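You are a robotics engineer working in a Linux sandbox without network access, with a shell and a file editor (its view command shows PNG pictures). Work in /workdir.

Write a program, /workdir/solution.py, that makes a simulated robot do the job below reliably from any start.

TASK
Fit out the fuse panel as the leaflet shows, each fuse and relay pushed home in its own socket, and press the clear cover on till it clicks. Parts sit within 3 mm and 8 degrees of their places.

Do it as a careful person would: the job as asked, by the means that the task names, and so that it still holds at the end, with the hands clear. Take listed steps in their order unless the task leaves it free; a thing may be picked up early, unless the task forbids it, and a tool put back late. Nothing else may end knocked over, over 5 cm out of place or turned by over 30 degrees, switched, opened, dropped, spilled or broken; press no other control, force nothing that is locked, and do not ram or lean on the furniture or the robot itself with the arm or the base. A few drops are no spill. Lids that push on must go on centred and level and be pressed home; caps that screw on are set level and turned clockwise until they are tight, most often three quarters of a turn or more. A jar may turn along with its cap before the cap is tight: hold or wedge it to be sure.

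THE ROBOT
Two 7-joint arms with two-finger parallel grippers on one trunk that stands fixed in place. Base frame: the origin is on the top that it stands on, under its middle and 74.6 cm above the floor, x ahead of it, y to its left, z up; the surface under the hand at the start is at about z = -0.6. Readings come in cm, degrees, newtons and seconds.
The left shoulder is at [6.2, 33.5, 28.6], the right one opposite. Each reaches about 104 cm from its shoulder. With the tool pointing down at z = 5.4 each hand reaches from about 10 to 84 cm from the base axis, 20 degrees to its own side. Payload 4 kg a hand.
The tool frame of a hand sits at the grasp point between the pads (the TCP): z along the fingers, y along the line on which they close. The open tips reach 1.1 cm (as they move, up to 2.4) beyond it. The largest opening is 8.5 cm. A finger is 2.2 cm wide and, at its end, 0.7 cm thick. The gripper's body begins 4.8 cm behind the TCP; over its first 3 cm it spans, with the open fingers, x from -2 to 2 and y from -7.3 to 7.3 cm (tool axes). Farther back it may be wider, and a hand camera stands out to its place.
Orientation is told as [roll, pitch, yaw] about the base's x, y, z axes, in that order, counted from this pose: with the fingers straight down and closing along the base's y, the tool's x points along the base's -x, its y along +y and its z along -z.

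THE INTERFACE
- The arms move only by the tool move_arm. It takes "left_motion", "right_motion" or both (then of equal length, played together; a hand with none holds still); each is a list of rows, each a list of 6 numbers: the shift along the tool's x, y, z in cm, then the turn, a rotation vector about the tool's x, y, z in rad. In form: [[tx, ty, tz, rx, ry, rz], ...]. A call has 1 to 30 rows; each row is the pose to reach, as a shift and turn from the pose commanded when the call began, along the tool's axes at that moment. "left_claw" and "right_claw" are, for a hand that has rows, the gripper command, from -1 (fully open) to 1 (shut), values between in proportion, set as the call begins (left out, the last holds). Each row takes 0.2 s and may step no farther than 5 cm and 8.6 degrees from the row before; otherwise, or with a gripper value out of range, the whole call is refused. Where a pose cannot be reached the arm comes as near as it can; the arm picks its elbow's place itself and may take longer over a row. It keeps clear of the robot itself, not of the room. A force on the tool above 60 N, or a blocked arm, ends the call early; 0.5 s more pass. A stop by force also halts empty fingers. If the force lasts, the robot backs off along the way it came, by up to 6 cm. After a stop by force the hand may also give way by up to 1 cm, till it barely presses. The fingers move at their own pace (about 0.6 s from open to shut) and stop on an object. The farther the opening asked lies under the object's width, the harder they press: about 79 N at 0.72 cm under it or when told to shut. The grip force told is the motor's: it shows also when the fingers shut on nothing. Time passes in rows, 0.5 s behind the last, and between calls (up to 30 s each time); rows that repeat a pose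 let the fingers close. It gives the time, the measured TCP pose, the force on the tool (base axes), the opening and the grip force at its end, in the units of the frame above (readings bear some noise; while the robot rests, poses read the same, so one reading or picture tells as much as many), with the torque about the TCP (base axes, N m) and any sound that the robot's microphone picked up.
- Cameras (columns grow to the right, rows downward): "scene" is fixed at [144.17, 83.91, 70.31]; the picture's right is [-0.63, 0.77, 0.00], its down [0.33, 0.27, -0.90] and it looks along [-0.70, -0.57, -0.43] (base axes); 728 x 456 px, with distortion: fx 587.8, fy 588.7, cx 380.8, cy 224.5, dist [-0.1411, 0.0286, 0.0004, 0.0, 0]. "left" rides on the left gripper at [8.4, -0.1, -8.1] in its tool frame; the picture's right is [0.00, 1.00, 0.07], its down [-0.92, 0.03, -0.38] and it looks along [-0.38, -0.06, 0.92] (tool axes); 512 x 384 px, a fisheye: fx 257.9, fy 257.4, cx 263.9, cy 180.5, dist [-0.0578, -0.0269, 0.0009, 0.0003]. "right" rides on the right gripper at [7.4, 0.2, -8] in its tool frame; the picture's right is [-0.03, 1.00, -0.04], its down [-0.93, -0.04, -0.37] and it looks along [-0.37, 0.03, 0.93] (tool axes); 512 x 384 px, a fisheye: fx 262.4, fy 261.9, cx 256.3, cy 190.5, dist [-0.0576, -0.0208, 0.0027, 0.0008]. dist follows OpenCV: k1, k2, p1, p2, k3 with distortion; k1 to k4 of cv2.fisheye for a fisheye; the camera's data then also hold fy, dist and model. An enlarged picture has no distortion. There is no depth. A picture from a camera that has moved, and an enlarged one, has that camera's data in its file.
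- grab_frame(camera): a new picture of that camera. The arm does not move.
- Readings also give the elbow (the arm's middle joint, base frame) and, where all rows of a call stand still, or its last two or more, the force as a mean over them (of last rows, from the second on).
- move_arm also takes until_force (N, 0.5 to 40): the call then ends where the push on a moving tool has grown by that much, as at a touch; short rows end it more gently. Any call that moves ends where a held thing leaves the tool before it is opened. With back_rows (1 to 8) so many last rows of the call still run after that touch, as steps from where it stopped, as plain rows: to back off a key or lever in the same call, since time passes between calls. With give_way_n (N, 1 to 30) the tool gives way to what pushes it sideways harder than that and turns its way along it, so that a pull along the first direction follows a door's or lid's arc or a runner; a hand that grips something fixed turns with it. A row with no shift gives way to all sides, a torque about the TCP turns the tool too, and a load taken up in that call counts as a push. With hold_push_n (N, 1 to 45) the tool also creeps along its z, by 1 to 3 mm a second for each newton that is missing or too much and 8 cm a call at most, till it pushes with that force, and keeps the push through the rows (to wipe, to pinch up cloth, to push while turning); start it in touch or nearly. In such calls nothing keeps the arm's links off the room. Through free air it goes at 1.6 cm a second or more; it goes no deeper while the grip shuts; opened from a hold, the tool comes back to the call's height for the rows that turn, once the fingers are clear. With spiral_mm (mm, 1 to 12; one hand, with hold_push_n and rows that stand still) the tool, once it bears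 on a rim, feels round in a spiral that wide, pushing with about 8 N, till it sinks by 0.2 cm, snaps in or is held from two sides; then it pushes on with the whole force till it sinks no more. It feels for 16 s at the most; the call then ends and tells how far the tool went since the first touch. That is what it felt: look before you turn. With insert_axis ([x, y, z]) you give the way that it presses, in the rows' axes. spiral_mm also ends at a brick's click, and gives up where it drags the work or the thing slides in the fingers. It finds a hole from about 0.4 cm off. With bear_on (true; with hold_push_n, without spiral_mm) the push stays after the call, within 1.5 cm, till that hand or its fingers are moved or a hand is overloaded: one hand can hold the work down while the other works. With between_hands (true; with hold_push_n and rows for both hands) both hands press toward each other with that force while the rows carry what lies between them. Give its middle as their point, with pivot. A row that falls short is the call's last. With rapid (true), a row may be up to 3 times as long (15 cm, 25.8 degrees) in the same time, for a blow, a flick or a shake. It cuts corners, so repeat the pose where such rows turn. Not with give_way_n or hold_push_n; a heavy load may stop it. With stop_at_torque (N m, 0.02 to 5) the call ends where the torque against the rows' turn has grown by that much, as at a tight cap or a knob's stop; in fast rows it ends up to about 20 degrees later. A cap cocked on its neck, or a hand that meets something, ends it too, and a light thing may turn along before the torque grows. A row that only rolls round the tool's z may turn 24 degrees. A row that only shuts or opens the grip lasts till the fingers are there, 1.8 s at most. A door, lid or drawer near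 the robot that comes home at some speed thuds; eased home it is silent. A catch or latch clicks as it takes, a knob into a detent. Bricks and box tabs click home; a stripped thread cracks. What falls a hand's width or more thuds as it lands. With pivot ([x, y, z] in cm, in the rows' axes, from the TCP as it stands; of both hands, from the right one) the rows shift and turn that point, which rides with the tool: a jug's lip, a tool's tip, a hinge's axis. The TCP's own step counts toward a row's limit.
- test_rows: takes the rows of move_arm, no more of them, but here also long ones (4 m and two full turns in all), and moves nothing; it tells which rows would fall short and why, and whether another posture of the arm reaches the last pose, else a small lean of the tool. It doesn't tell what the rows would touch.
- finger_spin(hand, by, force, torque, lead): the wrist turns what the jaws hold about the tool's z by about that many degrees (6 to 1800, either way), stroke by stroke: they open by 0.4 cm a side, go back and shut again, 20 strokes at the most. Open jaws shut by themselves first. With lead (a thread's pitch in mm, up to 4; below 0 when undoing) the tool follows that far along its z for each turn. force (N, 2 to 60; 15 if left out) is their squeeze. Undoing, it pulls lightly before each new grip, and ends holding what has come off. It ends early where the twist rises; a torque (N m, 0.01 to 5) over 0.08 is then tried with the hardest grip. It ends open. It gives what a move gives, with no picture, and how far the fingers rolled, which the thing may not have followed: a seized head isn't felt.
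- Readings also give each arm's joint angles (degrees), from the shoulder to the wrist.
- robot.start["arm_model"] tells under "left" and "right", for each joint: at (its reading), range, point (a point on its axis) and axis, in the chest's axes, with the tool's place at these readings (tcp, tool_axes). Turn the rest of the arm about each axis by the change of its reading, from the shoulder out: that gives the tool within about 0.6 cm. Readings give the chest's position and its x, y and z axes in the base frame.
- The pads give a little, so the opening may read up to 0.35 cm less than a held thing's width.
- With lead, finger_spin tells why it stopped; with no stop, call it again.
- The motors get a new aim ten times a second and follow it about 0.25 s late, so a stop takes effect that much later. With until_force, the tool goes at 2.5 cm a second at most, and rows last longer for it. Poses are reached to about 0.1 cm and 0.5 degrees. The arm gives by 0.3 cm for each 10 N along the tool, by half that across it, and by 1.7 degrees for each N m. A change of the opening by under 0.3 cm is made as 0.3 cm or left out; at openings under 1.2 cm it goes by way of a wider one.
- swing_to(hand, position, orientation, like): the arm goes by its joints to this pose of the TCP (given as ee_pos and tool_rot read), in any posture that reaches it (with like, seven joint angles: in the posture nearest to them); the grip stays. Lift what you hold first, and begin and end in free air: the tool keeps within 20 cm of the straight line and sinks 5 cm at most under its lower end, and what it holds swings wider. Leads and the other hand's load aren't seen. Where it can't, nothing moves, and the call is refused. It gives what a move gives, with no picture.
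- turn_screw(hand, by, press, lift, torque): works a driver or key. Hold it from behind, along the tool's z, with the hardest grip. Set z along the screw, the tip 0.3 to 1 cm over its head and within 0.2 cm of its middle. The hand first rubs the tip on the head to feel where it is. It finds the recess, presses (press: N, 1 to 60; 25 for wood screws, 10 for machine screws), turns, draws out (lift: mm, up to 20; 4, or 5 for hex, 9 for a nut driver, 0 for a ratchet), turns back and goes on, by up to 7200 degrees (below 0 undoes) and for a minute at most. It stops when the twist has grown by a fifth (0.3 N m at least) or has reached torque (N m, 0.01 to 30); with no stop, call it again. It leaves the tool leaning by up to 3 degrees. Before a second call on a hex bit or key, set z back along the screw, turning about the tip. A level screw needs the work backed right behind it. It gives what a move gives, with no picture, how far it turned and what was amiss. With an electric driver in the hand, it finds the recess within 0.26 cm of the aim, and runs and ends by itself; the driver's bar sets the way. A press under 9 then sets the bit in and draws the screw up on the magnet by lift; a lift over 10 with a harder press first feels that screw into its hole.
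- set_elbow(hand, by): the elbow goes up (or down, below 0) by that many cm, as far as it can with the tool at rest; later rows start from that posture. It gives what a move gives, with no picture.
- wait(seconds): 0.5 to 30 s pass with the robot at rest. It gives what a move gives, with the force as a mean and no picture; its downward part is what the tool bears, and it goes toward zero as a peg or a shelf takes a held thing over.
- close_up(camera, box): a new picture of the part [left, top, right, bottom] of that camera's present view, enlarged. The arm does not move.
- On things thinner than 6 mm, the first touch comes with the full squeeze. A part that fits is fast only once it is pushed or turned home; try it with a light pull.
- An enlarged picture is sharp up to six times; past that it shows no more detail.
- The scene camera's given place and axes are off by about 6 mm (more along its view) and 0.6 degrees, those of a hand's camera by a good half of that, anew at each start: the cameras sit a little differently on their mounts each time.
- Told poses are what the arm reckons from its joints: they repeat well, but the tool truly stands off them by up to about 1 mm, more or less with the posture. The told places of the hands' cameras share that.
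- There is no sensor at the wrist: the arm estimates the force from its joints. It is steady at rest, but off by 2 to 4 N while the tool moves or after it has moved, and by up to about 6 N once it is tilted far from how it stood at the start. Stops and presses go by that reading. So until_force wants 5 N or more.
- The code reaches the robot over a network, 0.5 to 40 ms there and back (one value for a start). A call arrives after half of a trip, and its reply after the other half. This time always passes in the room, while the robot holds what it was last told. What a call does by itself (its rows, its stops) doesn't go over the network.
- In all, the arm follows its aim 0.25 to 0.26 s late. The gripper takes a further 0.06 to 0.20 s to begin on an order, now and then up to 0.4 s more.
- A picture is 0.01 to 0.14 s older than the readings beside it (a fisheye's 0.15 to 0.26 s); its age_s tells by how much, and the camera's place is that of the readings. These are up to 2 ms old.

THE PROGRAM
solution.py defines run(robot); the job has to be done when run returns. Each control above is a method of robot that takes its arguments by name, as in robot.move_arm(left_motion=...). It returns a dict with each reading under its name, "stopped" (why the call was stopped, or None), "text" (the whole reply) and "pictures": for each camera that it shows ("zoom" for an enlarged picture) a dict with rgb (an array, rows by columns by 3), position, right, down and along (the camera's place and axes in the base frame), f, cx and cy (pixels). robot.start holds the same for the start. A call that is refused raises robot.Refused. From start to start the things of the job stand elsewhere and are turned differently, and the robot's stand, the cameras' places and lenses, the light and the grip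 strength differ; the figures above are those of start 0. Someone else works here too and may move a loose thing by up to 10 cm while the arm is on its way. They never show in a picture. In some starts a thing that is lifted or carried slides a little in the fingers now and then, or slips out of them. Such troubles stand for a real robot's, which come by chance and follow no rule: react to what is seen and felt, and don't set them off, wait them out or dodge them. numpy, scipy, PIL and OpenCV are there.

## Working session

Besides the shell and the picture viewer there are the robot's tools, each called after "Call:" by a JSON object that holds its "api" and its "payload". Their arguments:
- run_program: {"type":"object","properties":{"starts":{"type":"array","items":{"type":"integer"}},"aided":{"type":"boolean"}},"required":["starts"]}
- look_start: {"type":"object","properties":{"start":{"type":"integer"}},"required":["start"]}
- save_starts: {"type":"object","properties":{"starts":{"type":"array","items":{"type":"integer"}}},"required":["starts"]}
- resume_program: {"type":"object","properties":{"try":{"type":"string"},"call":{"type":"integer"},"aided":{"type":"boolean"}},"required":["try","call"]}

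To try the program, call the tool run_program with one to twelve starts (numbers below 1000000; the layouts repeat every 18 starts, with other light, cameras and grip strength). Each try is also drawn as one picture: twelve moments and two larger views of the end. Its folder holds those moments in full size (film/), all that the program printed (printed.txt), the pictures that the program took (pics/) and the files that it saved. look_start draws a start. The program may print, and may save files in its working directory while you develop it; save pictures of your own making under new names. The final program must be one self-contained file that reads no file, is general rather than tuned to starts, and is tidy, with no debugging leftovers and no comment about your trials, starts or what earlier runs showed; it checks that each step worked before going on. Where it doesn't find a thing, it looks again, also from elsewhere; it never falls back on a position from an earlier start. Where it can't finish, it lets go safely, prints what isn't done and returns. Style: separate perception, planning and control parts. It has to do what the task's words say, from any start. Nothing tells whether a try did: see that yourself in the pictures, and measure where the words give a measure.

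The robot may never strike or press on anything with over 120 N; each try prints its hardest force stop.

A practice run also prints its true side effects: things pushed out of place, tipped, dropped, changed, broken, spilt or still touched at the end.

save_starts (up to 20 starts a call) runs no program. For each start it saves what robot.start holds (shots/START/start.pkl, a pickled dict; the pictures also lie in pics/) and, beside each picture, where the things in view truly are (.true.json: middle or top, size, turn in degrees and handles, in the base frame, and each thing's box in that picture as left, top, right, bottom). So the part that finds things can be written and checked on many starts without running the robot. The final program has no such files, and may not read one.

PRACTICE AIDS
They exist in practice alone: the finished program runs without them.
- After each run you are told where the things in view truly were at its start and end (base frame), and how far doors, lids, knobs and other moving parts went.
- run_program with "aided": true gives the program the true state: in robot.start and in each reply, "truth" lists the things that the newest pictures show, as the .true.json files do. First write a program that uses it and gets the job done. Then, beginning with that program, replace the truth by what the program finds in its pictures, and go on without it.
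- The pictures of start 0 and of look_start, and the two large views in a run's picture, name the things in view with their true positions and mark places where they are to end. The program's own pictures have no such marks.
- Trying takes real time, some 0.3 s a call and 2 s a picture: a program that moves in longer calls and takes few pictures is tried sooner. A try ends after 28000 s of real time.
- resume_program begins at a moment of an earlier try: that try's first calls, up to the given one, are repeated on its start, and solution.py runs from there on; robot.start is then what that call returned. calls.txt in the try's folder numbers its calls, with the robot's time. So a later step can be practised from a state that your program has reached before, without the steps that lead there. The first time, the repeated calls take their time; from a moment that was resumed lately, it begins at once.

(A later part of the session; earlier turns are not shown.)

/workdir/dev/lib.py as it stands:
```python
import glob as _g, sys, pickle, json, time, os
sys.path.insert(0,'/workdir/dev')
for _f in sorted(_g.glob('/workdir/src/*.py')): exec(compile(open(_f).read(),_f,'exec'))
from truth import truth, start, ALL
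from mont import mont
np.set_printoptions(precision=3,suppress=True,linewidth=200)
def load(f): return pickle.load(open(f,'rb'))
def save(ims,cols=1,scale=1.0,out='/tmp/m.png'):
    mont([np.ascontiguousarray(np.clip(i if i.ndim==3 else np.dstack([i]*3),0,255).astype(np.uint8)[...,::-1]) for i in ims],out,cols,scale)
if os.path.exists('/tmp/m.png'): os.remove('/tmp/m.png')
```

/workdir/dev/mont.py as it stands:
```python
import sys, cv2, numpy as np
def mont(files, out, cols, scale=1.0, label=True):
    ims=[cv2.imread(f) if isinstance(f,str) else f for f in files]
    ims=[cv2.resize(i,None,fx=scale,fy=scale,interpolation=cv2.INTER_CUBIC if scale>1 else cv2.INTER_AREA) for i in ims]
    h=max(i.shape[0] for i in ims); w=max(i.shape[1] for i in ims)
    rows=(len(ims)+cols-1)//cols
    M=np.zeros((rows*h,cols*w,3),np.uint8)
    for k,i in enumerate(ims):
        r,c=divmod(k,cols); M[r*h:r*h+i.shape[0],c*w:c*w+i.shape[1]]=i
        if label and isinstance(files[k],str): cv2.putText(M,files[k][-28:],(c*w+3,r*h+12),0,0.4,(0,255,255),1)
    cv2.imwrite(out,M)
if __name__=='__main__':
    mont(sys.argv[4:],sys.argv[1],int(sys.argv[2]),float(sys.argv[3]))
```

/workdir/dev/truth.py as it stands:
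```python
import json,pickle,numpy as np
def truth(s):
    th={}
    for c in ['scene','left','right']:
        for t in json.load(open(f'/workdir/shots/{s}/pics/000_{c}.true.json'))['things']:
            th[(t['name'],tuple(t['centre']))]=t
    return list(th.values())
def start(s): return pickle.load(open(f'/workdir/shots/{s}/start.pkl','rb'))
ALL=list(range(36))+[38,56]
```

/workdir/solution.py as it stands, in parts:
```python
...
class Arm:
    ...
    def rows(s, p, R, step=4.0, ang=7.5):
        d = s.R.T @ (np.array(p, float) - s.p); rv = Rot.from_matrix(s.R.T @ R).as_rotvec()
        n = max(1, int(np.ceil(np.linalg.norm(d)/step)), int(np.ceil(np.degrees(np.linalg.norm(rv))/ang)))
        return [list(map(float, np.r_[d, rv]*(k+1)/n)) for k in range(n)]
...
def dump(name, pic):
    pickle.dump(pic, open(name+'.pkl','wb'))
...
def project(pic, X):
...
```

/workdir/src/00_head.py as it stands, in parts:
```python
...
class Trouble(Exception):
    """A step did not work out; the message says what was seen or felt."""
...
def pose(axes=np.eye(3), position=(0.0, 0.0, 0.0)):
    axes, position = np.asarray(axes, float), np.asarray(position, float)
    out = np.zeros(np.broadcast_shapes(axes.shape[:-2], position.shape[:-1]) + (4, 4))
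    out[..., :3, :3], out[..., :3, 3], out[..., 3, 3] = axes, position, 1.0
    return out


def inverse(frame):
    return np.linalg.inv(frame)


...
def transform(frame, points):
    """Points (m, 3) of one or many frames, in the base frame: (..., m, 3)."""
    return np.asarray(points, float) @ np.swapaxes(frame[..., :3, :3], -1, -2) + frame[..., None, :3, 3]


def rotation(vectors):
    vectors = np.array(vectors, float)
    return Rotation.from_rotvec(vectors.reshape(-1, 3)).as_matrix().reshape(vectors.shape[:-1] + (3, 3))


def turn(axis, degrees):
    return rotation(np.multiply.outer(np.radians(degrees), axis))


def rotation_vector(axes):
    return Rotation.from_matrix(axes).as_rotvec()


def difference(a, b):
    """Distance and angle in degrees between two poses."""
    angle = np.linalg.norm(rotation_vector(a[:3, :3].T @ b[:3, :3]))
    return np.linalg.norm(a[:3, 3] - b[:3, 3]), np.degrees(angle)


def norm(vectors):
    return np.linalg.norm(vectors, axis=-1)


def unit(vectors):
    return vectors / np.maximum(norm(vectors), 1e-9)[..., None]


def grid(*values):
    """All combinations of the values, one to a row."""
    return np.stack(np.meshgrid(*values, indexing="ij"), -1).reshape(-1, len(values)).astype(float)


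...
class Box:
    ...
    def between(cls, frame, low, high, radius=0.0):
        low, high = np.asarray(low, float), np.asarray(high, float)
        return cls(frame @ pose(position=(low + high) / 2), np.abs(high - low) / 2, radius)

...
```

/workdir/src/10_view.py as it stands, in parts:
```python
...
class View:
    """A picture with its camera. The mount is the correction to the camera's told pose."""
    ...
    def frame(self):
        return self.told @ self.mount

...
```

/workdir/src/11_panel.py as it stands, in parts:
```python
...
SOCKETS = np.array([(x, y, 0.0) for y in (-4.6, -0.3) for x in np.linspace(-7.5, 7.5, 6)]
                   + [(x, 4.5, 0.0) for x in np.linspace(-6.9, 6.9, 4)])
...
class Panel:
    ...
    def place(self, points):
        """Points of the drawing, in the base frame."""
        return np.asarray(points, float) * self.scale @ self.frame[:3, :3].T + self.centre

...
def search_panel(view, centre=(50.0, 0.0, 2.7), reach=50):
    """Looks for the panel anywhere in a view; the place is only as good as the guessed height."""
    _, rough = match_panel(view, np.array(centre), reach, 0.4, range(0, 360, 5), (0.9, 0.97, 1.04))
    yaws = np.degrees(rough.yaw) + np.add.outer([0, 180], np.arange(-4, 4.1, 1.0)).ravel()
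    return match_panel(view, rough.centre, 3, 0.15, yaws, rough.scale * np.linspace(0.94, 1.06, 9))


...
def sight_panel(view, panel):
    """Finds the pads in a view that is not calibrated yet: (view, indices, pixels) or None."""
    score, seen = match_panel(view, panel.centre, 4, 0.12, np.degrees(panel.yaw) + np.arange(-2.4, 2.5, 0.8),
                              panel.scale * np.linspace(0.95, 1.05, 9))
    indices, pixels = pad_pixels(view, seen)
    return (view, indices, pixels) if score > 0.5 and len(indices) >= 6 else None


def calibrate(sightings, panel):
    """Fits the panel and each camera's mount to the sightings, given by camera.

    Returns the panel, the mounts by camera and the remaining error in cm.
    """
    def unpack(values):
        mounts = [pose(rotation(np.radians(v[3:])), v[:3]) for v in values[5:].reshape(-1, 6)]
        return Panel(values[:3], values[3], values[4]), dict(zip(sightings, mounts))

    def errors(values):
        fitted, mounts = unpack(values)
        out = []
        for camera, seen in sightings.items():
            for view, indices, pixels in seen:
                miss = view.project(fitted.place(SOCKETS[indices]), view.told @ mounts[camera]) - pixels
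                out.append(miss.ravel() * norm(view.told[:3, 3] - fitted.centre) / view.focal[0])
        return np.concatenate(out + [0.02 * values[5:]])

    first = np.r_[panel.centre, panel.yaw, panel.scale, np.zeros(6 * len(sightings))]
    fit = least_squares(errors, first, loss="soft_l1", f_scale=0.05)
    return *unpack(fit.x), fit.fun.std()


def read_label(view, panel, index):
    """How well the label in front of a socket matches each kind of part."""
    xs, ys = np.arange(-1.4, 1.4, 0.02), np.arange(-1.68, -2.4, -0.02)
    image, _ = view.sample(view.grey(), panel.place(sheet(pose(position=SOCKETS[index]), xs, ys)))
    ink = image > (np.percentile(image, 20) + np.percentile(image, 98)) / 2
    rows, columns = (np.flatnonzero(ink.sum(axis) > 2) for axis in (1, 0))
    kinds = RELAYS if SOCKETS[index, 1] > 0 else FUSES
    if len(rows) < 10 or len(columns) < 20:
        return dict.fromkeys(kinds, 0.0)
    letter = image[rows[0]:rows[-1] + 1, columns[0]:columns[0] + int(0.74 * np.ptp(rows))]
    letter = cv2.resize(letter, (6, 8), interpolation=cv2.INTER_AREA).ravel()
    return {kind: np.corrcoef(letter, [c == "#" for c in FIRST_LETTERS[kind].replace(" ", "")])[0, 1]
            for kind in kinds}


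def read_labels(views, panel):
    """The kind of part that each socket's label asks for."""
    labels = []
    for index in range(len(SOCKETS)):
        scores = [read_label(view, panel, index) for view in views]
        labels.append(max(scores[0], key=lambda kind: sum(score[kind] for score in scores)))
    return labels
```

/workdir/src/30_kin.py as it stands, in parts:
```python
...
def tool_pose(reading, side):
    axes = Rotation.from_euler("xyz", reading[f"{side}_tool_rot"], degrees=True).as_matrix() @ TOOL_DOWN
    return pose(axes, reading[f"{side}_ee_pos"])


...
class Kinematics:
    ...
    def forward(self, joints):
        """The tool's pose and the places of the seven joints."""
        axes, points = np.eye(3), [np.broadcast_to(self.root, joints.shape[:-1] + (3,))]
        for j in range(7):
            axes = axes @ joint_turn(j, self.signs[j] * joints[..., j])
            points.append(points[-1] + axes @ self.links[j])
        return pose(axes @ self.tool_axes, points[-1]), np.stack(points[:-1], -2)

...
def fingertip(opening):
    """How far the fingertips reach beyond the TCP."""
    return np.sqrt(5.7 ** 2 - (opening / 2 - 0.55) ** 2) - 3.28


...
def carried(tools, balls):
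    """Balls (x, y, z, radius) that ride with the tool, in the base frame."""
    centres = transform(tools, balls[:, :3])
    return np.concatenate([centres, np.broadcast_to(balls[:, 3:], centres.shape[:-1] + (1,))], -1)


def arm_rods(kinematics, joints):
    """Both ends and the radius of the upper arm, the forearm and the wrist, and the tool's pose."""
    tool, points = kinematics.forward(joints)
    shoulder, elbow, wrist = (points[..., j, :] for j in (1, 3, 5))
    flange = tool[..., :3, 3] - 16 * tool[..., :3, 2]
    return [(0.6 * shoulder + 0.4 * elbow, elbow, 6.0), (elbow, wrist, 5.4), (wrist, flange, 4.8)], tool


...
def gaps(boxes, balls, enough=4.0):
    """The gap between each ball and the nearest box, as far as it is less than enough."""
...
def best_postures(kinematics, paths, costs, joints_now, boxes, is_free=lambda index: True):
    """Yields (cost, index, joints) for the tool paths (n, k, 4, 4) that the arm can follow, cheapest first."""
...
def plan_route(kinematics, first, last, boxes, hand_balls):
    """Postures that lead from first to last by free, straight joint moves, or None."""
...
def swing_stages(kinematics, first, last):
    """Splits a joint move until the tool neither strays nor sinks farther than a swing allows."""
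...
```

```bash
cd /workdir
cat > src/31_views.py <<'E'
# ======================================================================================
# Planning: where to look from
# ======================================================================================

SIGHT_AXES = turn(Y, -10)       # its z is the middle of what the hand camera sees past the fingers


def leaning(leans_deg, count=8):
    """Directions that lean from straight up by these angles, all round."""
    lean, azimuth = np.radians(grid(leans_deg, np.arange(count) * 360 / count)).T
    directions = np.c_[np.sin(lean) * np.cos(azimuth), np.sin(lean) * np.sin(azimuth), np.cos(lean)]
    return np.unique(directions.round(6) + 0.0, axis=0)


def view_poses(camera_place, target, wanted_side, distances, leans_deg=(0, 12, 24, 36, 46)):
    """Tool poses that put the target before the camera, and what each costs for its wrong side or distance."""
    sides = np.vstack([wanted_side, leaning(leans_deg)])
    side_index, roll, distance = grid(range(len(sides)), range(0, 360, 45), distances).T
    sides = sides[side_index.astype(int)]
    across = unit(np.cross(Y, -sides))
    axes = np.stack([across, np.cross(-sides, across), -sides], -1) @ turn(Z, roll) @ SIGHT_AXES.T
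    tools = pose(axes, target + sides * distance[:, None] - axes @ camera_place)
    off_side = np.degrees(np.arccos(np.clip(sides @ wanted_side, -1, 1)))
    return tools, 0.25 * off_side + 0.3 * np.abs(distance - distances[0])
E
cat > src/40_arm.py <<'E'
# ======================================================================================
# Control: one arm with its gripper and camera
# ======================================================================================

FULL_OPENING = 8.5


class Arm:
    def __init__(self, robot, side):
        self.robot, self.side = robot, side
        self.kinematics = Kinematics(robot.start, side)
        self._read(robot.start)
        self.aim = self.tool
        self.start_view = View(robot.start["pictures"][side])
        self.told_camera = inverse(self.tool) @ self.start_view.told
        self.mount = np.eye(4)
        self.load_balls = HAND_BALLS[:0]

    def _read(self, reply):
        self.tool = tool_pose(reply, self.side)
        self.joints = np.radians(reply[f"{self.side}_joint angles"])
        self.opening = reply[f"{self.side}_opening"]
        self.squeeze = reply[f"{self.side}_finger_force"]
        self.force = np.array(reply[f"{self.side}_force"], float)
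        self.stopped = reply.get("stopped")
        self.heard = " ".join(line for line in reply.get("text", "").split("\n") if "heard" in line)

    @property
    def camera_place(self):
        return (self.told_camera @ self.mount)[:3, 3]

    @property
    def hand_balls(self):
        spread = 1 + 0.16 * max(self.opening - 3.5, 0) * np.outer([2, 2, 1, 1] + [0] * 6, [0, 1, 0, 0])
        return np.vstack([HAND_BALLS * spread, self.load_balls])

    def bulk(self):
        """Boxes for the arm as it stands."""
        rods, tool = arm_rods(self.kinematics, self.joints)
        return [Box.rod(*rod) for rod in rods] + [Box.between(tool, (-3, -5, -15), (8, 5, 1), 2.5)]

    def wait(self, seconds=0.5):
        self._read(self.robot.wait(seconds=seconds))

    def travel(self, tool, joints, boxes):
        """Goes round the boxes, by the joints, to a pose in a given posture."""
        route = plan_route(self.kinematics, self.joints, joints, boxes, self.hand_balls)
        if route is None:
            raise Trouble("no free way for the arm")
        stages = [stage for a, b in zip([self.joints] + route, route) for stage in swing_stages(self.kinematics, a, b)]
        for count, stage in enumerate(stages, 1):
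            target = tool if count == len(stages) else self.kinematics.forward(stage)[0]
            angles = Rotation.from_matrix(target[:3, :3] @ TOOL_DOWN).as_euler("xyz", degrees=True)
            try:
                self._read(self.robot.swing_to(hand=self.side, position=target[:3, 3].tolist(),
                                               orientation=angles.tolist(), like=np.degrees(stage).tolist()))
            except self.robot.Refused as refusal:
                raise Trouble(f"a swing was refused: {refusal}") from None
            self._settle_aim(target)
            if not self.arrived:
                raise Trouble(f"a swing fell short: {self.stopped}")

    def _settle_aim(self, target):
        distance, degrees = difference(self.tool, target)
        self.arrived = not self.stopped and distance < 0.4 and degrees < 2.0
        self.aim = target if self.arrived else self.tool

    def move(self, target, opening=None, speed=15.0, rest=0, **options):
        """Goes straight to a pose at a speed in cm/s, then stands still for some rows."""
        step = inverse(self.aim) @ target
        row = np.r_[step[:3, 3], rotation_vector(step[:3, :3])]
        count = int(np.clip(np.ceil(max(norm(row[:3]) * 5 / speed, norm(row[3:]) / 0.13)), 1, 30 - rest))
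        options[f"{self.side}_motion"] = [(row * min(k / count, 1)).tolist() for k in range(1, count + rest + 1)]
        if opening is not None:
            options[f"{self.side}_claw"] = float(np.clip(1 - 2 * opening / FULL_OPENING, -1, 1))
        try:
            self._read(self.robot.move_arm(**options))
        except self.robot.Refused as refusal:
            raise Trouble(f"a move was refused: {refusal}") from None
        self._settle_aim(target)
        if "hold_push_n" in options:
            self.aim = self.tool

    def set_opening(self, opening):
        self.move(self.aim, opening)

    def pixel(self, point):
        return self.start_view.project(point, self.tool @ self.told_camera @ self.mount)

    def enlarge(self, low, high):
        low, high = (np.clip(corner, 0, self.start_view.size) for corner in (low, high))
        if (high - low).min() < 16:
            raise Trouble("the place is out of the camera's view")
        reply = self.robot.close_up(camera=self.side, box=[float(v) for v in (*low, *high)])
        return View(reply["pictures"]["zoom"], self.mount)

    def close_up(self, point, radius):
        """An enlarged picture of a ball about a point."""
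        pixels = self.pixel(point + radius * unit(grid(*[[-1, 0, 1]] * 3)))
        middle, half = (pixels.min(0) + pixels.max(0)) / 2, np.ptp(pixels, axis=0).max() / 2
        return self.enlarge(middle - half, middle + half)

    def wide_views(self):
        """All that the camera sees above the fingers, in two halves."""
        middle, bottom = self.pixel(transform(self.tool, [[1.3, 0, fingertip(self.opening)]])[0])
        return [self.enlarge(np.array([left, 0]), np.array([left + bottom, bottom]))
                for left in (middle + 25 - bottom, middle - 25)]
E
cat > dev/rec.py <<'E'

import pickle, zlib
class Recorder:
    def __init__(self, robot):
        self.r=robot; self.start=robot.start; self.Refused=robot.Refused; self.n=0; self.log=open('log.txt','w'); self.truth=robot.start.get('truth'); self.time=0
    def __getattr__(self,name):
        def call(**kw):
            try: rep=getattr(self.r,name)(**kw)
            except self.Refused as e:
                self.log.write(f'REFUSED {name} {e}\n'); raise
            self.n+=1; self.time=rep.get('time',self.time); self.last=rep
            if rep.get('truth'): self.truth=rep['truth']
            side=kw.get('hand') or ('left' if 'left_motion' in kw else 'right' if 'right_motion' in kw else None)
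            if side:
                extra=[l for l in rep['text'].split('\n') if not l.startswith(('left_','right_','chest','time','left joints','right joints'))]
                opt={k:(np.round(v,2).tolist() if not isinstance(v,str) else v) for k,v in kw.items() if not k.endswith('motion') and k not in('hand','orientation','insert_axis')}
                self.log.write(f"{self.n} t={self.time} {name} {side} {opt} -> {rep[side+'_ee_pos']} {rep[side+'_tool_rot']} F{rep[side+'_force']} op {rep[side+'_opening']} {rep[side+'_finger_force']} q{np.round(rep[side+'_joint angles']).astype(int).tolist()} {extra}\n"); self.log.flush()
            return rep
        return call
def pack(v):
    d=dict(v.__dict__); d={k:x for k,x in d.items() if not k.startswith('_')}; d['rgb']=cv2.imencode('.png',v.rgb)[1]; return d
E
cat > dev/c1.py <<'E'

def run(robot):
    import time; w0=time.time()
    robot=Recorder(robot)
    arms={s:Arm(robot,s) for s in ('left','right')}
    score,panel=max((search_panel(View(p)) for p in robot.start['pictures'].values()),key=lambda a:a[0])
    fixed=[Box.rod(a.kinematics.shoulder*[1,1,0],a.kinematics.shoulder,5.5) for a in arms.values()]+[Box.rod((0,0,0),(0,0,7),6.5),Box.rod((0,0,10),(-16,0,70),2.5)]
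    slab=Box.between(np.eye(4),(-60,-150,-20),(160,150,25))
    def boxes(a): return fixed+[slab]+[b for o in arms.values() if o is not a for b in o.bulk()]
    def goto(a,tools,costs):
        B=boxes(a); ok=gaps(B,carried(tools,a.hand_balls)).min(1)>1.5; tools=tools[ok]; costs=costs[ok]
        for _,i,q in itertools.islice(best_postures(a.kinematics,tools[:,None],costs,a.joints,B),4):
            try: a.travel(tools[i],q[0],B); return True
            except Trouble as e: print(e)
        print('no view')
    def park(a):
        goto(a,pose(turn(Z,np.arange(0,360,30))@TOOL_DOWN,[22,60*np.sign(a.kinematics.shoulder[1]),42]),np.zeros(12))
    def key(a):
        l=transform(inverse(panel.frame),[a.kinematics.shoulder])[0]; return norm(l[:2])+.3*l[1]
    main,helper=sorted(arms.values(),key=key)
    D={'panel':(panel.centre,panel.yaw,panel.scale),'views':[]}
    def keep(tag,a,v): D['views'].append((tag,a.side,pack(v),{s:(b.tool,b.joints,b.opening) for s,b in arms.items()}))
    def cal(a):
        out=unit((panel.centre-a.kinematics.shoulder)*[1,1,0])
        for az in (180,90,0,-90):
            side=unit(Z+0.7*turn(Z,az)@out)
            if goto(a,*view_poses(a.camera_place,panel.centre,side,(38,44,50,56))):
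                a.wait(); keep('cal',a,a.close_up(panel.centre,12.5))
    park(helper); cal(main)
    for x,y in ((-28,-13),(-28,12),(0,10),(28,12),(28,-13),(0,-13)):
        t=transform(panel.frame,[[x,y,-3]])[0]
        if goto(main,*view_poses(main.camera_place,t,Z,(44,50))):
            main.wait()
            for v in main.wide_views(): keep('wide',main,v)
            try: keep('off',main,main.close_up(panel.centre,12.5))
            except Trouble: pass
    t=transform(panel.frame,[[0,28,9]])[0]
    if goto(main,*view_poses(main.camera_place,t,unit(Z-panel.frame[:3,1]),(44,50))):
        main.wait(); keep('leaf',main,main.close_up(t,20))
    park(main); cal(helper)
    pickle.dump(D,open('data.pkl','wb')); print(main.side,robot.time)
E
cat > dev/build.sh <<'E'
#!/bin/bash
# build.sh [dev files...]
cd /workdir
python - "$@" <<'P'
import glob,sys
parts=[open(f).read().strip('\n') for f in sorted(glob.glob('src/*.py'))+['dev/'+f for f in sys.argv[1:]]]
open('solution.py','w').write('\n\n\n'.join(parts)+'\n')
P
python -c "import ast;ast.parse(open('solution.py').read())" && wc -l solution.py
E
chmod +x dev/build.sh; dev/build.sh rec.py c1.py
```

```text
767 solution.py
```

Call:
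{"api": "run_program", "payload": {"starts": [0,2,9]}}

```text
start 0: the program ran to its end; ended at 91 s after 67 calls; force stops 0; side effects: none; picture: runs/011_start0/film.png
truly, at the start (base frame, cm): fifty amp blade fuse middle [41.0, -7.1, 0.4], turned 175.0 degrees; twenty amp blade fuse middle [46.9, -16.7, -0.2], turned 38.0 degrees; thirty amp blade fuse middle [34.1, -12.1, -0.2], turned 167.0 degrees; sixty amp blade fuse middle [38.8, 23.2, -0.2], turned 137.0 degrees; forty amp blade fuse middle [58.9, 12.5, -0.2], turned 127.0 degrees; twenty amp blade fuse middle [16.0, 8.4, -0.2], turned -143.0 degrees; thirty amp blade fuse middle [17.1, -1.4, -0.2], turned -173.0 degrees; forty amp blade fuse middle [40.5, -16.8, -0.2], turned 6.0 degrees; twenty amp blade fuse middle [20.2, -9.7, -0.2], turned 76.0 degrees; fifty amp blade fuse middle [25.8, -20.5, -0.2], turned -54.0 degrees; thirty amp blade fuse middle [11.6, 0.5, -0.2], turned -28.0 degrees; sixty amp blade fuse middle [39.6, 15.6, -0.2], turned -105.0 degrees; pump relay middle [57.7, -17.6, 0.5], turned 36.0 degrees; fan relay middle [80.4, -24.5, 0.5], turned -41.0 degrees; horn relay middle [52.0, -10.2, 1.1], turned -96.0 degrees; fan relay middle [65.9, -19.9, 0.5], turned 150.0 degrees
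truly, at the end (base frame, cm): fifty amp blade fuse middle [41.0, -7.1, 0.4], turned 175.0 degrees; twenty amp blade fuse middle [46.9, -16.7, -0.2], turned 38.0 degrees; thirty amp blade fuse middle [34.1, -12.1, -0.2], turned 167.0 degrees; sixty amp blade fuse middle [38.8, 23.2, -0.2], turned 137.0 degrees; forty amp blade fuse middle [58.9, 12.5, -0.2], turned 127.0 degrees; twenty amp blade fuse middle [16.0, 8.4, -0.2], turned -143.0 degrees; thirty amp blade fuse middle [17.1, -1.4, -0.2], turned -173.0 degrees; forty amp blade fuse middle [40.5, -16.8, -0.2], turned 6.0 degrees; twenty amp blade fuse middle [20.2, -9.7, -0.2], turned 76.0 degrees; fifty amp blade fuse middle [25.8, -20.5, -0.2], turned -54.0 degrees; thirty amp blade fuse middle [11.6, 0.5, -0.2], turned -28.0 degrees; sixty amp blade fuse middle [39.6, 15.6, -0.2], turned -105.0 degrees; pump relay middle [57.7, -17.6, 0.5], turned 36.0 degrees; fan relay middle [80.4, -24.5, 0.5], turned -41.0 degrees; horn relay middle [52.0, -10.2, 1.1], turned -96.0 degrees; fan relay middle [65.9, -19.9, 0.5], turned 150.0 degrees
left 90.9

start 2: the program ran to its end; ended at 84 s after 65 calls; force stops 0; side effects: none; picture: runs/011_start2/film.png
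truly, at the start (base frame, cm): fifty amp blade fuse middle [70.5, 62.7, -0.5], turned 111.0 degrees; twenty amp blade fuse middle [94.8, 48.0, -0.5], turned 109.0 degrees; thirty amp blade fuse middle [49.3, 43.2, -0.5], turned -37.0 degrees; sixty amp blade fuse middle [72.7, 19.2, -0.5], turned 128.0 degrees; forty amp blade fuse middle [60.6, 46.4, -0.5], turned 85.0 degrees; twenty amp blade fuse middle [86.6, 27.0, -0.5], turned -10.0 degrees; thirty amp blade fuse middle [89.7, 36.0, -0.5], turned -54.0 degrees; forty amp blade fuse middle [81.3, 62.9, -0.5], turned -171.0 degrees; twenty amp blade fuse middle [71.6, 55.9, -0.5], turned 52.0 degrees; fifty amp blade fuse middle [76.5, 33.7, 0.2], turned 38.0 degrees; thirty amp blade fuse middle [90.7, 55.6, -0.5], turned 34.0 degrees; sixty amp blade fuse middle [98.0, 32.4, -0.5], turned -160.0 degrees; pump relay middle [43.1, 25.5, 0.3], turned 166.0 degrees; fan relay middle [20.6, 29.9, 0.3], turned -139.0 degrees; horn relay middle [67.9, 21.8, 0.3], turned 95.0 degrees; fan relay middle [29.2, 12.4, 0.3], turned -147.0 degrees
truly, at the end (base frame, cm): fifty amp blade fuse middle [70.5, 62.7, -0.5], turned 111.0 degrees; twenty amp blade fuse middle [94.8, 48.0, -0.5], turned 109.0 degrees; thirty amp blade fuse middle [49.3, 43.2, -0.5], turned -37.0 degrees; sixty amp blade fuse middle [72.7, 19.2, -0.5], turned 128.0 degrees; forty amp blade fuse middle [60.6, 46.4, -0.5], turned 85.0 degrees; twenty amp blade fuse middle [86.6, 27.0, -0.5], turned -10.0 degrees; thirty amp blade fuse middle [89.7, 36.0, -0.5], turned -54.0 degrees; forty amp blade fuse middle [81.3, 62.9, -0.5], turned -171.0 degrees; twenty amp blade fuse middle [71.6, 55.9, -0.5], turned 52.0 degrees; fifty amp blade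 fuse middle [76.5, 33.7, 0.2], turned 38.0 degrees; thirty amp blade fuse middle [90.7, 55.6, -0.5], turned 34.0 degrees; sixty amp blade fuse middle [98.0, 32.4, -0.5], turned -160.0 degrees; pump relay middle [43.1, 25.5, 0.3], turned 166.0 degrees; fan relay middle [20.6, 29.9, 0.3], turned -139.0 degrees; horn relay middle [67.9, 21.8, 0.3], turned 95.0 degrees; fan relay middle [29.2, 12.4, 0.3], turned -147.0 degrees
left 83.7

start 9: the program ran to its end; ended at 83 s after 65 calls; force stops 0; side effects: none; picture: runs/011_start9/film.png
truly, at the start (base frame, cm): fifty amp blade fuse middle [10.4, -14.4, -0.2], turned 139.0 degrees; twenty amp blade fuse middle [35.5, 13.5, 0.8], turned 1.0 degrees; thirty amp blade fuse middle [13.2, -20.4, -0.2], turned -2.0 degrees; sixty amp blade fuse middle [38.2, -7.8, -0.2], turned 9.0 degrees; forty amp blade fuse middle [30.0, -22.2, -0.2], turned 55.0 degrees; twenty amp blade fuse middle [10.6, 0.6, -0.2], turned 143.0 degrees; thirty amp blade fuse middle [40.9, 27.3, -0.2], turned -100.0 degrees; forty amp blade fuse middle [42.8, 12.8, -0.2], turned 97.0 degrees; twenty amp blade fuse middle [15.9, 27.2, -0.2], turned -118.0 degrees; fifty amp blade fuse middle [33.6, 4.3, 0.0], turned -50.0 degrees; thirty amp blade fuse middle [19.8, 4.9, -0.2], turned -92.0 degrees; sixty amp blade fuse middle [11.4, 11.5, -0.2], turned -42.0 degrees; pump relay middle [41.1, 3.3, 0.5], turned -47.0 degrees; fan relay middle [57.3, 43.0, 0.5], turned 95.0 degrees; horn relay middle [31.0, 30.3, 0.9], turned 86.0 degrees; fan relay middle [48.8, 44.5, 0.5], turned 104.0 degrees
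truly, at the end (base frame, cm): fifty amp blade fuse middle [10.4, -14.4, -0.2], turned 139.0 degrees; twenty amp blade fuse middle [35.5, 13.5, 0.8], turned 1.0 degrees; thirty amp blade fuse middle [13.2, -20.4, -0.2], turned -2.0 degrees; sixty amp blade fuse middle [38.2, -7.8, -0.2], turned 9.0 degrees; forty amp blade fuse middle [30.0, -22.2, -0.2], turned 55.0 degrees; twenty amp blade fuse middle [10.6, 0.6, -0.2], turned 143.0 degrees; thirty amp blade fuse middle [40.9, 27.3, -0.2], turned -100.0 degrees; forty amp blade fuse middle [42.8, 12.8, -0.2], turned 97.0 degrees; twenty amp blade fuse middle [15.9, 27.2, -0.2], turned -118.0 degrees; fifty amp blade fuse middle [33.6, 4.3, 0.0], turned -50.0 degrees; thirty amp blade fuse middle [19.8, 4.9, -0.2], turned -92.0 degrees; sixty amp blade fuse middle [11.4, 11.5, -0.2], turned -42.0 degrees; pump relay middle [41.1, 3.3, 0.5], turned -47.0 degrees; fan relay middle [57.3, 43.0, 0.5], turned 95.0 degrees; horn relay middle [31.0, 30.3, 0.9], turned 86.0 degrees; fan relay middle [48.8, 44.5, 0.5], turned 104.0 degrees
left 82.9
```

```bash
cd /workdir; ls -d runs/*; cut -c1-260 runs/*_start2/log.txt | head -30
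```

```text
runs/002_start0
runs/003_start0
runs/004_start0
runs/005_start0
runs/006_start0
runs/007_start0
runs/008_start0
runs/009_start0
runs/011_start0
runs/011_start2
runs/011_start9
1 t=7.8 swing_to right {'position': [22.0, -60.0, 42.0], 'like': [26.65, -8.71, 76.21, 87.31, 8.45, 94.72, 140.11]} -> [22.03, -59.99, 42.04] [0.1, 0.0, -90.0] F[-0.3, 1.1, 0.1] op 8.51 0.0 q[27, -9, 76, 87, 9, 95, 140] []
2 t=9.9 swing_to left {'position': [49.44, 52.26, 35.19], 'like': [0.68, 12.11, 37.94, 89.33, -18.58, 67.37, -138.28]} -> [49.44, 52.26, 35.2] [0.9, -17.4, -1.4] F[0.7, -1.4, 1.0] op 8.51 0.1 q[1, 12, 38, 89, -18, 67, -138] []
3 t=13.7 swing_to left {'position': [51.29, 31.69, 29.79], 'like': [72.93, 21.11, 94.41, 110.62, -38.24, 51.77, -143.16]} -> [51.29, 31.65, 29.78] [-0.9, -24.9, -0.2] F[0.7, 0.1, 2.3] op 8.51 0.0 q[73, 22, 95, 111, -39, 52, -142] []
6 t=17.1 swing_to left {'position': [54.48, 35.02, 47.59], 'like': [108.41, -13.59, 119.05, 78.1, -18.3, 74.74, -111.91]} -> [54.48, 35.05, 47.53] [7.1, -35.5, -55.1] F[2.3, 1.0, 0.7] op 8.51 0.0 q[106, -15, 115, 78, -16, 74, -114] []
7 t=19.6 swing_to left {'position': [62.72, 42.26, 29.79], 'like': [143.91, -48.88, 143.01, 45.51, 2.5, 97.18, -81.62]} -> [62.76, 42.27, 29.78] [-1.4, -24.9, -89.3] F[2.1, -0.7, -0.6] op 8.51 0.1 q[144, -48, 144, 46, 2, 97, -81] []
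10 t=24.7 swing_to left {'position': [47.87, 35.5, 67.65], 'like': [72.88, -5.66, 72.2, 48.63, 0.72, 95.16, -41.36]} -> [47.88, 35.45, 67.64] [30.5, 23.9, -130.9] F[0.2, -0.2, 2.4] op 8.51 0.0 q[69, -4, 72, 48, -2, 96, -40] []
11 t=28.5 swing_to left {'position': [61.76, 31.4, 31.92], 'like': [1.45, 37.19, 0.0, 51.46, -0.06, 93.32, -1.52]} -> [61.75, 31.42, 31.85] [0.1, -1.9, 179.9] F[1.3, -1.8, 1.1] op 8.51 0.0 q[1, 37, 0, 52, 0, 93, -1] []
14 t=33.6 swing_to left {'position': [61.78, 20.34, 29.79], 'like': [24.85, 44.43, 0.0, 47.01, 23.22, 97.89, 66.15]} -> [61.78, 20.36, 29.78] [-1.3, -24.8, 90.3] F[-0.8, -1.3, 1.9] op 8.51 0.0 q[25, 44, 0, 47, 23, 98, 66] []
17 t=37.1 swing_to left {'position': [48.29, 10.37, 34.18], 'like': [22.0, 20.03, 0.0, 76.29, -9.44, 80.03, 69.28]} -> [48.29, 10.4, 34.17] [0.0, 10.0, 90.1] F[0.9, 0.4, 0.1] op 8.51 0.1 q[21, 20, -2, 76, -9, 80, 69] []
22 t=40.6 swing_to left {'position': [28.23, 28.22, 34.18], 'like': [2.54, -17.61, 0.0, 114.98, -6.99, 75.31, 43.74]} -> [28.2, 28.25, 34.15] [0.0, 10.3, 134.8] F[1.3, -0.4, -0.1] op 8.51 0.1 q[4, -18, 1, 115, -7, 75, 44] []
27 t=44.1 swing_to left {'position': [49.54, 39.28, 34.18], 'like': [-9.58, 10.52, 0.0, 89.17, -1.77, 70.42, 9.97]} -> [49.57, 39.33, 34.17] [0.1, 10.0, 179.7] F[0.6, -1.3, 1.5] op 8.51 0.0 q[-9, 10, 1, 89, -2, 70, 11] []
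32 t=46.8 swing_to left {'position': [65.37, 53.02, 32.47], 'like': [-17.58, 29.52, 0.0, 67.27, 2.71, 62.97, 16.83]} -> [65.4, 53.03, 32.48] [-8.6, 18.2, 178.4] F[-0.2, 0.0, 1.5] op 8.51 0.1 q[-18, 30, 0, 67, 2, 64, 17] []
37 t=50.0 swing_to left {'position': [78.74, 38.39, 32.07], 'like': [-5.19, 45.58, 0.0, 39.45, -2.04, 73.03, 5.35]} -> [78.73, 38.4, 32.04] [0.0, 22.0, 179.8] F[-0.2, -0.5, 2.2] op 8.51 0.0 q[-6, 46, -2, 40, -1, 73, 5] []
42 t=52.8 swing_to left {'position': [63.7, 21.15, 34.18], 'like': [12.59, 31.85, -0.0, 57.55, 2.2, 80.81, -12.82]} -> [63.63, 21.13, 34.18] [-0.2, 10.0, 179.9] F[0.4, -1.2, 0.8] op 8.51 0.0 q[12, 32, -1, 58, 3, 81, -13] []
47 t=55.9 swing_to left {'position': [47.51, 25.66, 34.47], 'like': [27.51, 18.64, -1.88, 83.46, 26.99, 87.34, -37.75]} -> [47.46, 25.68, 34.47] [-26.9, 7.8, -177.1] F[-0.1, -1.4, 2.7] op 8.51 0.0 q[28, 18, -1, 84, 27, 87, -38] []
48 t=57.4 swing_to left {'position': [38.46, 28.63, 35.72], 'like': [43.95, 12.38, -0.0, 101.64, 39.18, 93.21, -47.31]} -> [38.42, 28.68, 35.72] [-46.5, 6.9, 172.6] F[-1.2, -1.6, 4.1] op 8.51 0.0 q[44, 12, 0, 102, 39, 93, -47] []
51 t=62.4 swing_to left {'position': [22.0, 60.0, 42.0], 'like': [26.83, -8.71, 76.55, 87.29, 8.51, 94.67, -39.79]} -> [22.04, 60.04, 42.03] [0.0, 0.0, -89.7] F[-0.1, -0.5, -0.2] op 8.51 0.0 q[26, -8, 76, 87, 8, 95, -40] []
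52 t=65.2 swing_to right {'position': [55.7, -32.86, 43.93], 'like': [33.36, 13.01, 38.0, 72.99, -1.97, 77.65, 145.71]} -> [55.75, -32.83, 43.9] [5.6, -19.1, -37.8] F[-0.6, 0.5, -0.7] op 8.51 0.0 q[31, 13, 35, 73, -1, 78, 145] []
53 t=67.6 swing_to right {'position': [55.24, 15.7, 33.79], 'like': [39.72, 35.02, -0.0, 58.68, -12.65, 60.51, 151.82]} -> [55.19, 15.74, 33.74] [24.2, -15.8, 4.3] F[0.1, 1.2, -0.7] op 8.51 0.1 q[39, 35, -2, 59, -11, 60, 151] []
56 t=72.0 swing_to right {'position': [52.2, 19.09, 34.5], 'like': [51.61, 37.67, -2.31, 51.46, 12.17, 67.5, 98.89]} -> [52.16, 19.09, 34.5] [21.6, -14.2, -28.4] F[-0.2, 0.5, 0.0] op 8.51 0.1 q[52, 38, -1, 52, 11, 67, 99] []
57 t=74.2 swing_to right {'position': [45.22, 26.16, 33.4], 'like': [66.13, 43.76, -0.0, 43.82, 23.82, 74.34, 68.3]} -> [45.25, 26.17, 33.36] [25.3, -15.7, -46.2] F[-0.7, 0.4, 0.8] op 8.51 0.1 q[66, 44, -1, 43, 24, 75, 68] []
60 t=79.6 swing_to right {'position': [52.14, 21.96, 35.4], 'like': [50.79, 44.02, -0.0, 36.33, 2.14, 77.74, -5.21]} -> [52.14, 21.92, 35.43] [-0.1, 21.9, -134.3] F[0.5, 1.4, -0.5] op 8.51 0.1 q[51, 44, 2, 36, 0, 78, -4] []
63 t=82.7 swing_to right {'position': [57.11, 13.23, 32.8], 'like': [32.58, 36.42, -0.0, 59.68, -24.42, 62.1, 18.25]} -> [57.07, 13.17, 32.79] [-18.8, 26.2, -140.9] F[-0.5, 1.1, -0.6] op 8.51 0.0 q[32, 36, -2, 60, -23, 62, 18] []
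```

```bash
cd /workdir
cat >> dev/lib.py <<'E'
def unpack(d):
    v=View.__new__(View); v.__dict__.update(d); v.rgb=cv2.imdecode(d['rgb'],1); return v
def data(s):
    D=load(sorted(_g.glob(f'/workdir/runs/*_start{s}/data.pkl'))[-1]); D['views']=[(t,c,unpack(v),a) for t,c,v,a in D['views']]; return D
E
cat > dev/t6.py <<'E'
from lib import *
D=data(int(sys.argv[1]))
for t,c,v,a in D['views'][:7]: print(t,c,v.size,v.focal,v.centre)
save([v.rgb for t,c,v,a in D['views']],7,.55)
E
python dev/t6.py 9
cat > dev/t7.py <<'E'
from lib import *
for s in map(int,sys.argv[1:]):
    D=data(s); p0=Panel(*D['panel']); t0=time.time()
    S=[(t,c,sight_panel(v,p0)) for t,c,v,a in D['views'] if t in('cal','off')]
    print(s,[0 if x is None else len(x[1]) for t,c,x in S],round(time.time()-t0,1))
    T=truth(s); print('  true bench',np.median([t['foot_top_z'][0] for t in T]),T[1]['size'],T[-1]['size'])
    for tags,cams in ((('cal',),('left',)),(('cal','off'),('left',)),(('cal',),('right',)),(('cal','off'),('left','right'))):
        p,m,e=calibrate({k:[x for t,c,x in S if c==k and x and t in tags] for k in cams},p0)
        print('  ',p.centre,round(np.degrees(p.yaw),2),round(p.scale,4),'bench %.2f e %.3f'%(p.bench,e),[np.r_[x[:3,3],np.degrees(rotation_vector(x[:3,:3]))].round(2) for x in m.values()])
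    for t,c,v,a in D['views']: v.mount=m[c]
    print('  ',' '.join(read_labels([x[0] for t,c,x in S if x and len(x[1])>12],p)).replace(' A',''))
    pickle.dump(((p.centre,p.yaw,p.scale),m),open(f'/workdir/dev/cal_{s}.pkl','wb'))
E
python dev/t7.py 0 2 9
```

```text
cal left [512 512] [766.2 766.2] [197.2 476.3]
cal left [512 512] [670.5 670.5] [216.2 455.9]
cal left [512 512] [635.8 635.8] [210.3 451.2]
cal left [512 512] [671.1 671.1] [217.5 454.3]
wide left [512 512] [201.2 201.2] [430.9 430.9]
wide left [512 512] [205.3 205.3] [ 71.1 439.6]
off left [512 512] [493.9 493.9] [-70.9 728.9]
0 [16, 16, 16, 16, 11, 15, 16, 13, 13, 16, 16, 16, 16, 16] 5.5
  true bench -0.6 [0.8, 2.8, 3.3] [2.3, 2.7, 3.5]
   [53.671 -1.701  2.635] 174.98 0.9578 bench -0.60 e 0.008 [array([-0.42,  0.09, -1.  , -0.41,  0.32,  0.02])]
   [53.669 -1.704  2.643] 174.96 0.9635 bench -0.61 e 0.016 [array([-0.37,  0.19, -1.24, -0.34,  0.23, -0.01])]
   [53.623 -1.659  2.696] 174.98 0.9647 bench -0.56 e 0.007 [array([-0.  , -0.15, -0.19,  0.06,  0.06,  0.01])]
   [53.65  -1.687  2.704] 174.96 0.9634 bench -0.55 e 0.020 [array([-0.39,  0.23, -1.28, -0.34,  0.24, -0.02]), array([ 0.15, -0.23, -0.16, -0.04, -0.11, -0.04])]
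   50 20 30 60 40 20 30 40 20 50 30 60 pump fan horn fan
2 [16, 16, 16, 16, 0, 16, 16, 16, 16, 16, 16, 16, 16, 16] 5.4
  true bench -0.9 [0.9, 2.8, 3.3] [2.3, 2.7, 3.5]
   [62.579 31.601  2.458] 37.88 0.9799 bench -0.85 e 0.008 [array([ 0.28,  0.36,  0.2 ,  0.11, -0.53,  0.24])]
   [62.607 31.632  2.219] 37.96 0.9763 bench -1.08 e 0.062 [array([ 0.25, -0.09,  0.5 , -0.23, -0.46,  0.3 ])]
   [62.574 31.678  2.404] 38.06 1.0281 bench -1.07 e 0.010 [array([-0.09,  0.26, -2.52, -0.21, -0.04,  0.26])]
   [62.576 31.653  2.366] 37.96 0.9757 bench -0.93 e 0.058 [array([ 0.27,  0.02,  0.41, -0.19, -0.48,  0.27]), array([-0.06, -0.33, -0.21, -0.23, -0.11,  0.36])]
   50 20 30 60 40 20 30 40 20 50 30 60 pump fan horn fan
9 [10, 16, 16, 16, 15, 16, 16, 16, 16, 16, 16, 16, 16, 16] 5.4
  true bench -0.7 [0.8, 2.8, 3.3] [2.3, 2.7, 3.5]
   [27.157 17.617  2.663] 262.75 0.9583 bench -0.58 e 0.010 [array([-0.1 , -0.5 ,  0.55, -0.26, -0.7 ,  0.26])]
   [27.16  17.633  2.648] 263.14 0.9616 bench -0.60 e 0.016 [array([-0.22, -0.42,  0.4 , -0.21, -0.45, -0.03])]
   [27.289 17.595  2.617] 263.05 0.9676 bench -0.65 e 0.017 [array([-0.12,  0.46,  0.16,  0.05,  0.21,  0.21])]
   [27.175 17.62   2.586] 263.1 0.9619 bench -0.67 e 0.040 [array([-0.2 , -0.47,  0.42, -0.24, -0.51, -0.01]), array([-0.32,  0.02,  0.37, -0.42,  0.41,  0.23])]
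   50 20 30 60 40 20 30 40 20 50 30 60 pump fan horn fan
```

View /tmp/m.png

```text
The path /tmp/m.png does not exist. Please provide a valid path.
```

```bash
cd /workdir
python - <<'E'
import re
s=open('src/11_panel.py').read()
a=s.index('def calibrate'); b=s.index('def read_label(')
s=s[:a]+'''def small_move(values):
    """A pose from a shift in cm and a rotation vector in degrees."""
    return pose(rotation(np.radians(values[..., 3:])), values[..., :3])


def calibrate(sightings, panel):
    """Fits the panel and each camera's mount to the sightings, given by camera.

    Each picture may be a little off its told pose. Returns the panel, the mounts by camera
    and the largest such offset in cm.
    """
    seen = [(k, *sighting) for k, camera in enumerate(sightings) for sighting in sightings[camera]]
    usual = np.r_[np.ones(6 * len(sightings)), np.tile([0.05] * 3 + [0.04] * 3, len(seen))]

    def unpack(values):
        moves = small_move(values[5:].reshape(-1, 6))
        return Panel(values[:3], values[3], values[4]), moves[:len(sightings)], moves[len(sightings):]

    def errors(values):
        fitted, mounts, offsets = unpack(values)
        out = [values[5:] / usual]
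        for (k, view, indices, pixels), offset in zip(seen, offsets):
            miss = view.project(fitted.place(SOCKETS[indices]), view.told @ offset @ mounts[k]) - pixels
            out.append(miss.ravel() / 0.15)
        return np.concatenate(out)

    first = np.r_[panel.centre, panel.yaw, panel.scale, 0 * usual]
    rough = least_squares(errors, first, max_nfev=8)
    fitted, mounts, offsets = unpack(least_squares(errors, rough.x, loss="soft_l1", f_scale=2, max_nfev=10).x)
    return fitted, dict(zip(sightings, mounts)), offsets


'''+s[b:]
open('src/11_panel.py','w').write(s)
s=open('dev/t7.py').read()
s=s.replace("'bench %.2f e %.3f'%(p.bench,e)","'bench %.2f'%(p.bench)")
s=s.replace("    for t,c,v,a in D['views']: v.mount","    print(np.array([np.r_[x[0].told[:3,:3]@o[:3,3],x[0].told[:3,:3]@np.degrees(rotation_vector(o[:3,:3]))] for x,o in zip([x for t,c,x in S if x],e)]).T.round(2))\n    for t,c,v,a in D['views']: v.mount")
open('dev/t7.py','w').write(s)
E
time python dev/t7.py 0 2 9; python dev/t6.py 9 >/dev/null
```

```text
0 [16, 16, 16, 16, 11, 15, 16, 13, 13, 16, 16, 16, 16, 16] 5.3
  true bench -0.6 [0.8, 2.8, 3.3] [2.3, 2.7, 3.5]
   [53.655 -1.684  2.657] 174.92 0.9324 bench -0.49 [array([-0.3 , -0.09, -0.01, -0.37,  0.25,  0.05])]
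   [53.671 -1.704  2.616] 174.94 0.9636 bench -0.64 [array([-0.4 ,  0.15, -1.22, -0.38,  0.26,  0.02])]
   [53.625 -1.626  2.688] 175.04 0.9652 bench -0.57 [array([-0.04, -0.1 , -0.2 ,  0.16,  0.1 , -0.02])]
   [53.646 -1.673  2.712] 174.97 0.9633 bench -0.54 [array([-0.42,  0.2 , -1.29, -0.38,  0.27, -0.  ]), array([ 0.  , -0.1 , -0.13,  0.14,  0.06,  0.03])]
[[-0.02 -0.03 -0.02 -0.03 -0.    0.    0.    0.    0.02  0.01  0.    0.01  0.02  0.02]
 [ 0.01 -0.01  0.01  0.04  0.03 -0.01 -0.    0.    0.01 -0.   -0.03 -0.03  0.01 -0.02]
 [ 0.01 -0.   -0.01 -0.    0.02  0.01 -0.03  0.03 -0.   -0.   -0.   -0.03  0.01  0.01]
 [ 0.01  0.01  0.    0.03  0.01  0.   -0.    0.01  0.   -0.    0.01 -0.   -0.    0.03]
 [ 0.01 -0.    0.    0.01  0.   -0.01 -0.01 -0.    0.01 -0.01 -0.03  0.   -0.01 -0.01]
 [ 0.01 -0.02 -0.02  0.01 -0.01  0.    0.01  0.02  0.01  0.   -0.    0.01 -0.01 -0.02]]
   50 20 30 60 40 20 30 40 20 50 30 60 pump fan horn fan
2 [16, 16, 16, 16, 0, 16, 16, 16, 16, 16, 16, 16, 16, 16] 5.4
  true bench -0.9 [0.9, 2.8, 3.3] [2.3, 2.7, 3.5]
   [62.583 31.595  2.409] 38.27 0.9837 bench -0.92 [array([ 0.15,  0.36,  0.09,  0.11, -0.24, -0.03])]
   [62.593 31.597  2.349] 38.17 0.9756 bench -0.95 [array([ 0.18,  0.21,  0.43,  0.07, -0.32,  0.07])]
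   [62.537 31.636  2.454] 38.2 0.9725 bench -0.83 [array([-0.13, -0.33, -0.12, -0.22,  0.02,  0.13])]
   [62.564 31.613  2.434] 38.17 0.975 bench -0.86 [array([ 0.17,  0.26,  0.38,  0.07, -0.32,  0.07]), array([-0.12, -0.3 , -0.2 , -0.22,  0.01,  0.15])]
[[ 0.01 -0.02 -0.01 -0.02  0.02  0.01 -0.02  0.01 -0.02  0.    0.01  0.02  0.01]
 [ 0.03  0.01  0.01  0.02 -0.04  0.02  0.01 -0.    0.01 -0.03 -0.01 -0.   -0.02]
 [ 0.01 -0.02  0.   -0.01  0.02 -0.01  0.01  0.03 -0.02 -0.03  0.01 -0.02  0.02]
 [-0.03 -0.01  0.   -0.02 -0.07  0.   -0.   -0.01  0.   -0.02 -0.02 -0.01 -0.01]
 [ 0.02  0.01  0.01  0.02  0.04  0.    0.01  0.01  0.01  0.02 -0.   -0.   -0.  ]
 [ 0.    0.04  0.02 -0.   -0.45  0.02  0.   -0.    0.01  0.   -0.    0.   -0.02]]
   50 20 30 60 40 20 30 40 20 50 30 60 pump fan horn fan
9 [10, 16, 16, 16, 15, 16, 16, 16, 16, 16, 16, 16, 16, 16] 5.8
  true bench -0.7 [0.8, 2.8, 3.3] [2.3, 2.7, 3.5]
   [27.15  17.617  2.662] 263.1 0.9599 bench -0.58 [array([-0.24, -0.42,  0.49, -0.19, -0.43,  0.03])]
   [27.163 17.619  2.612] 263.14 0.9613 bench -0.64 [array([-0.25, -0.46,  0.46, -0.22, -0.42,  0.  ])]
   [27.287 17.601  2.594] 263.07 0.9703 bench -0.69 [array([-0.13,  0.31,  0.04, -0.17,  0.24,  0.17])]
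   [27.2   17.608  2.585] 263.13 0.9619 bench -0.67 [array([-0.27, -0.46,  0.46, -0.22, -0.42,  0.  ]), array([-0.19,  0.2 ,  0.39, -0.17,  0.27,  0.12])]
[[ 0.02  0.07  0.03  0.01 -0.01  0.03  0.01  0.   -0.    0.04 -0.06 -0.04 -0.04 -0.08]
 [ 0.02 -0.02 -0.01 -0.    0.01 -0.01 -0.    0.   -0.02 -0.    0.03  0.03 -0.01 -0.02]
 [-0.    0.   -0.04 -0.02  0.04  0.   -0.02 -0.02  0.02  0.01 -0.01  0.05  0.01 -0.03]
 [ 0.01 -0.01 -0.02 -0.03 -0.02  0.    0.   -0.01 -0.01  0.   -0.02  0.01  0.   -0.04]
 [-0.02 -0.04 -0.   -0.01 -0.02 -0.01 -0.01 -0.01 -0.02 -0.03  0.01 -0.    0.01  0.02]
 [-0.   -0.05  0.02  0.05  0.01 -0.01  0.    0.02 -0.   -0.01  0.06  0.   -0.01 -0.01]]
   50 20 30 60 40 20 30 40 20 50 30 60 pump fan horn fan
real	0m21.633s
user	0m23.137s
sys	0m0.088s
```

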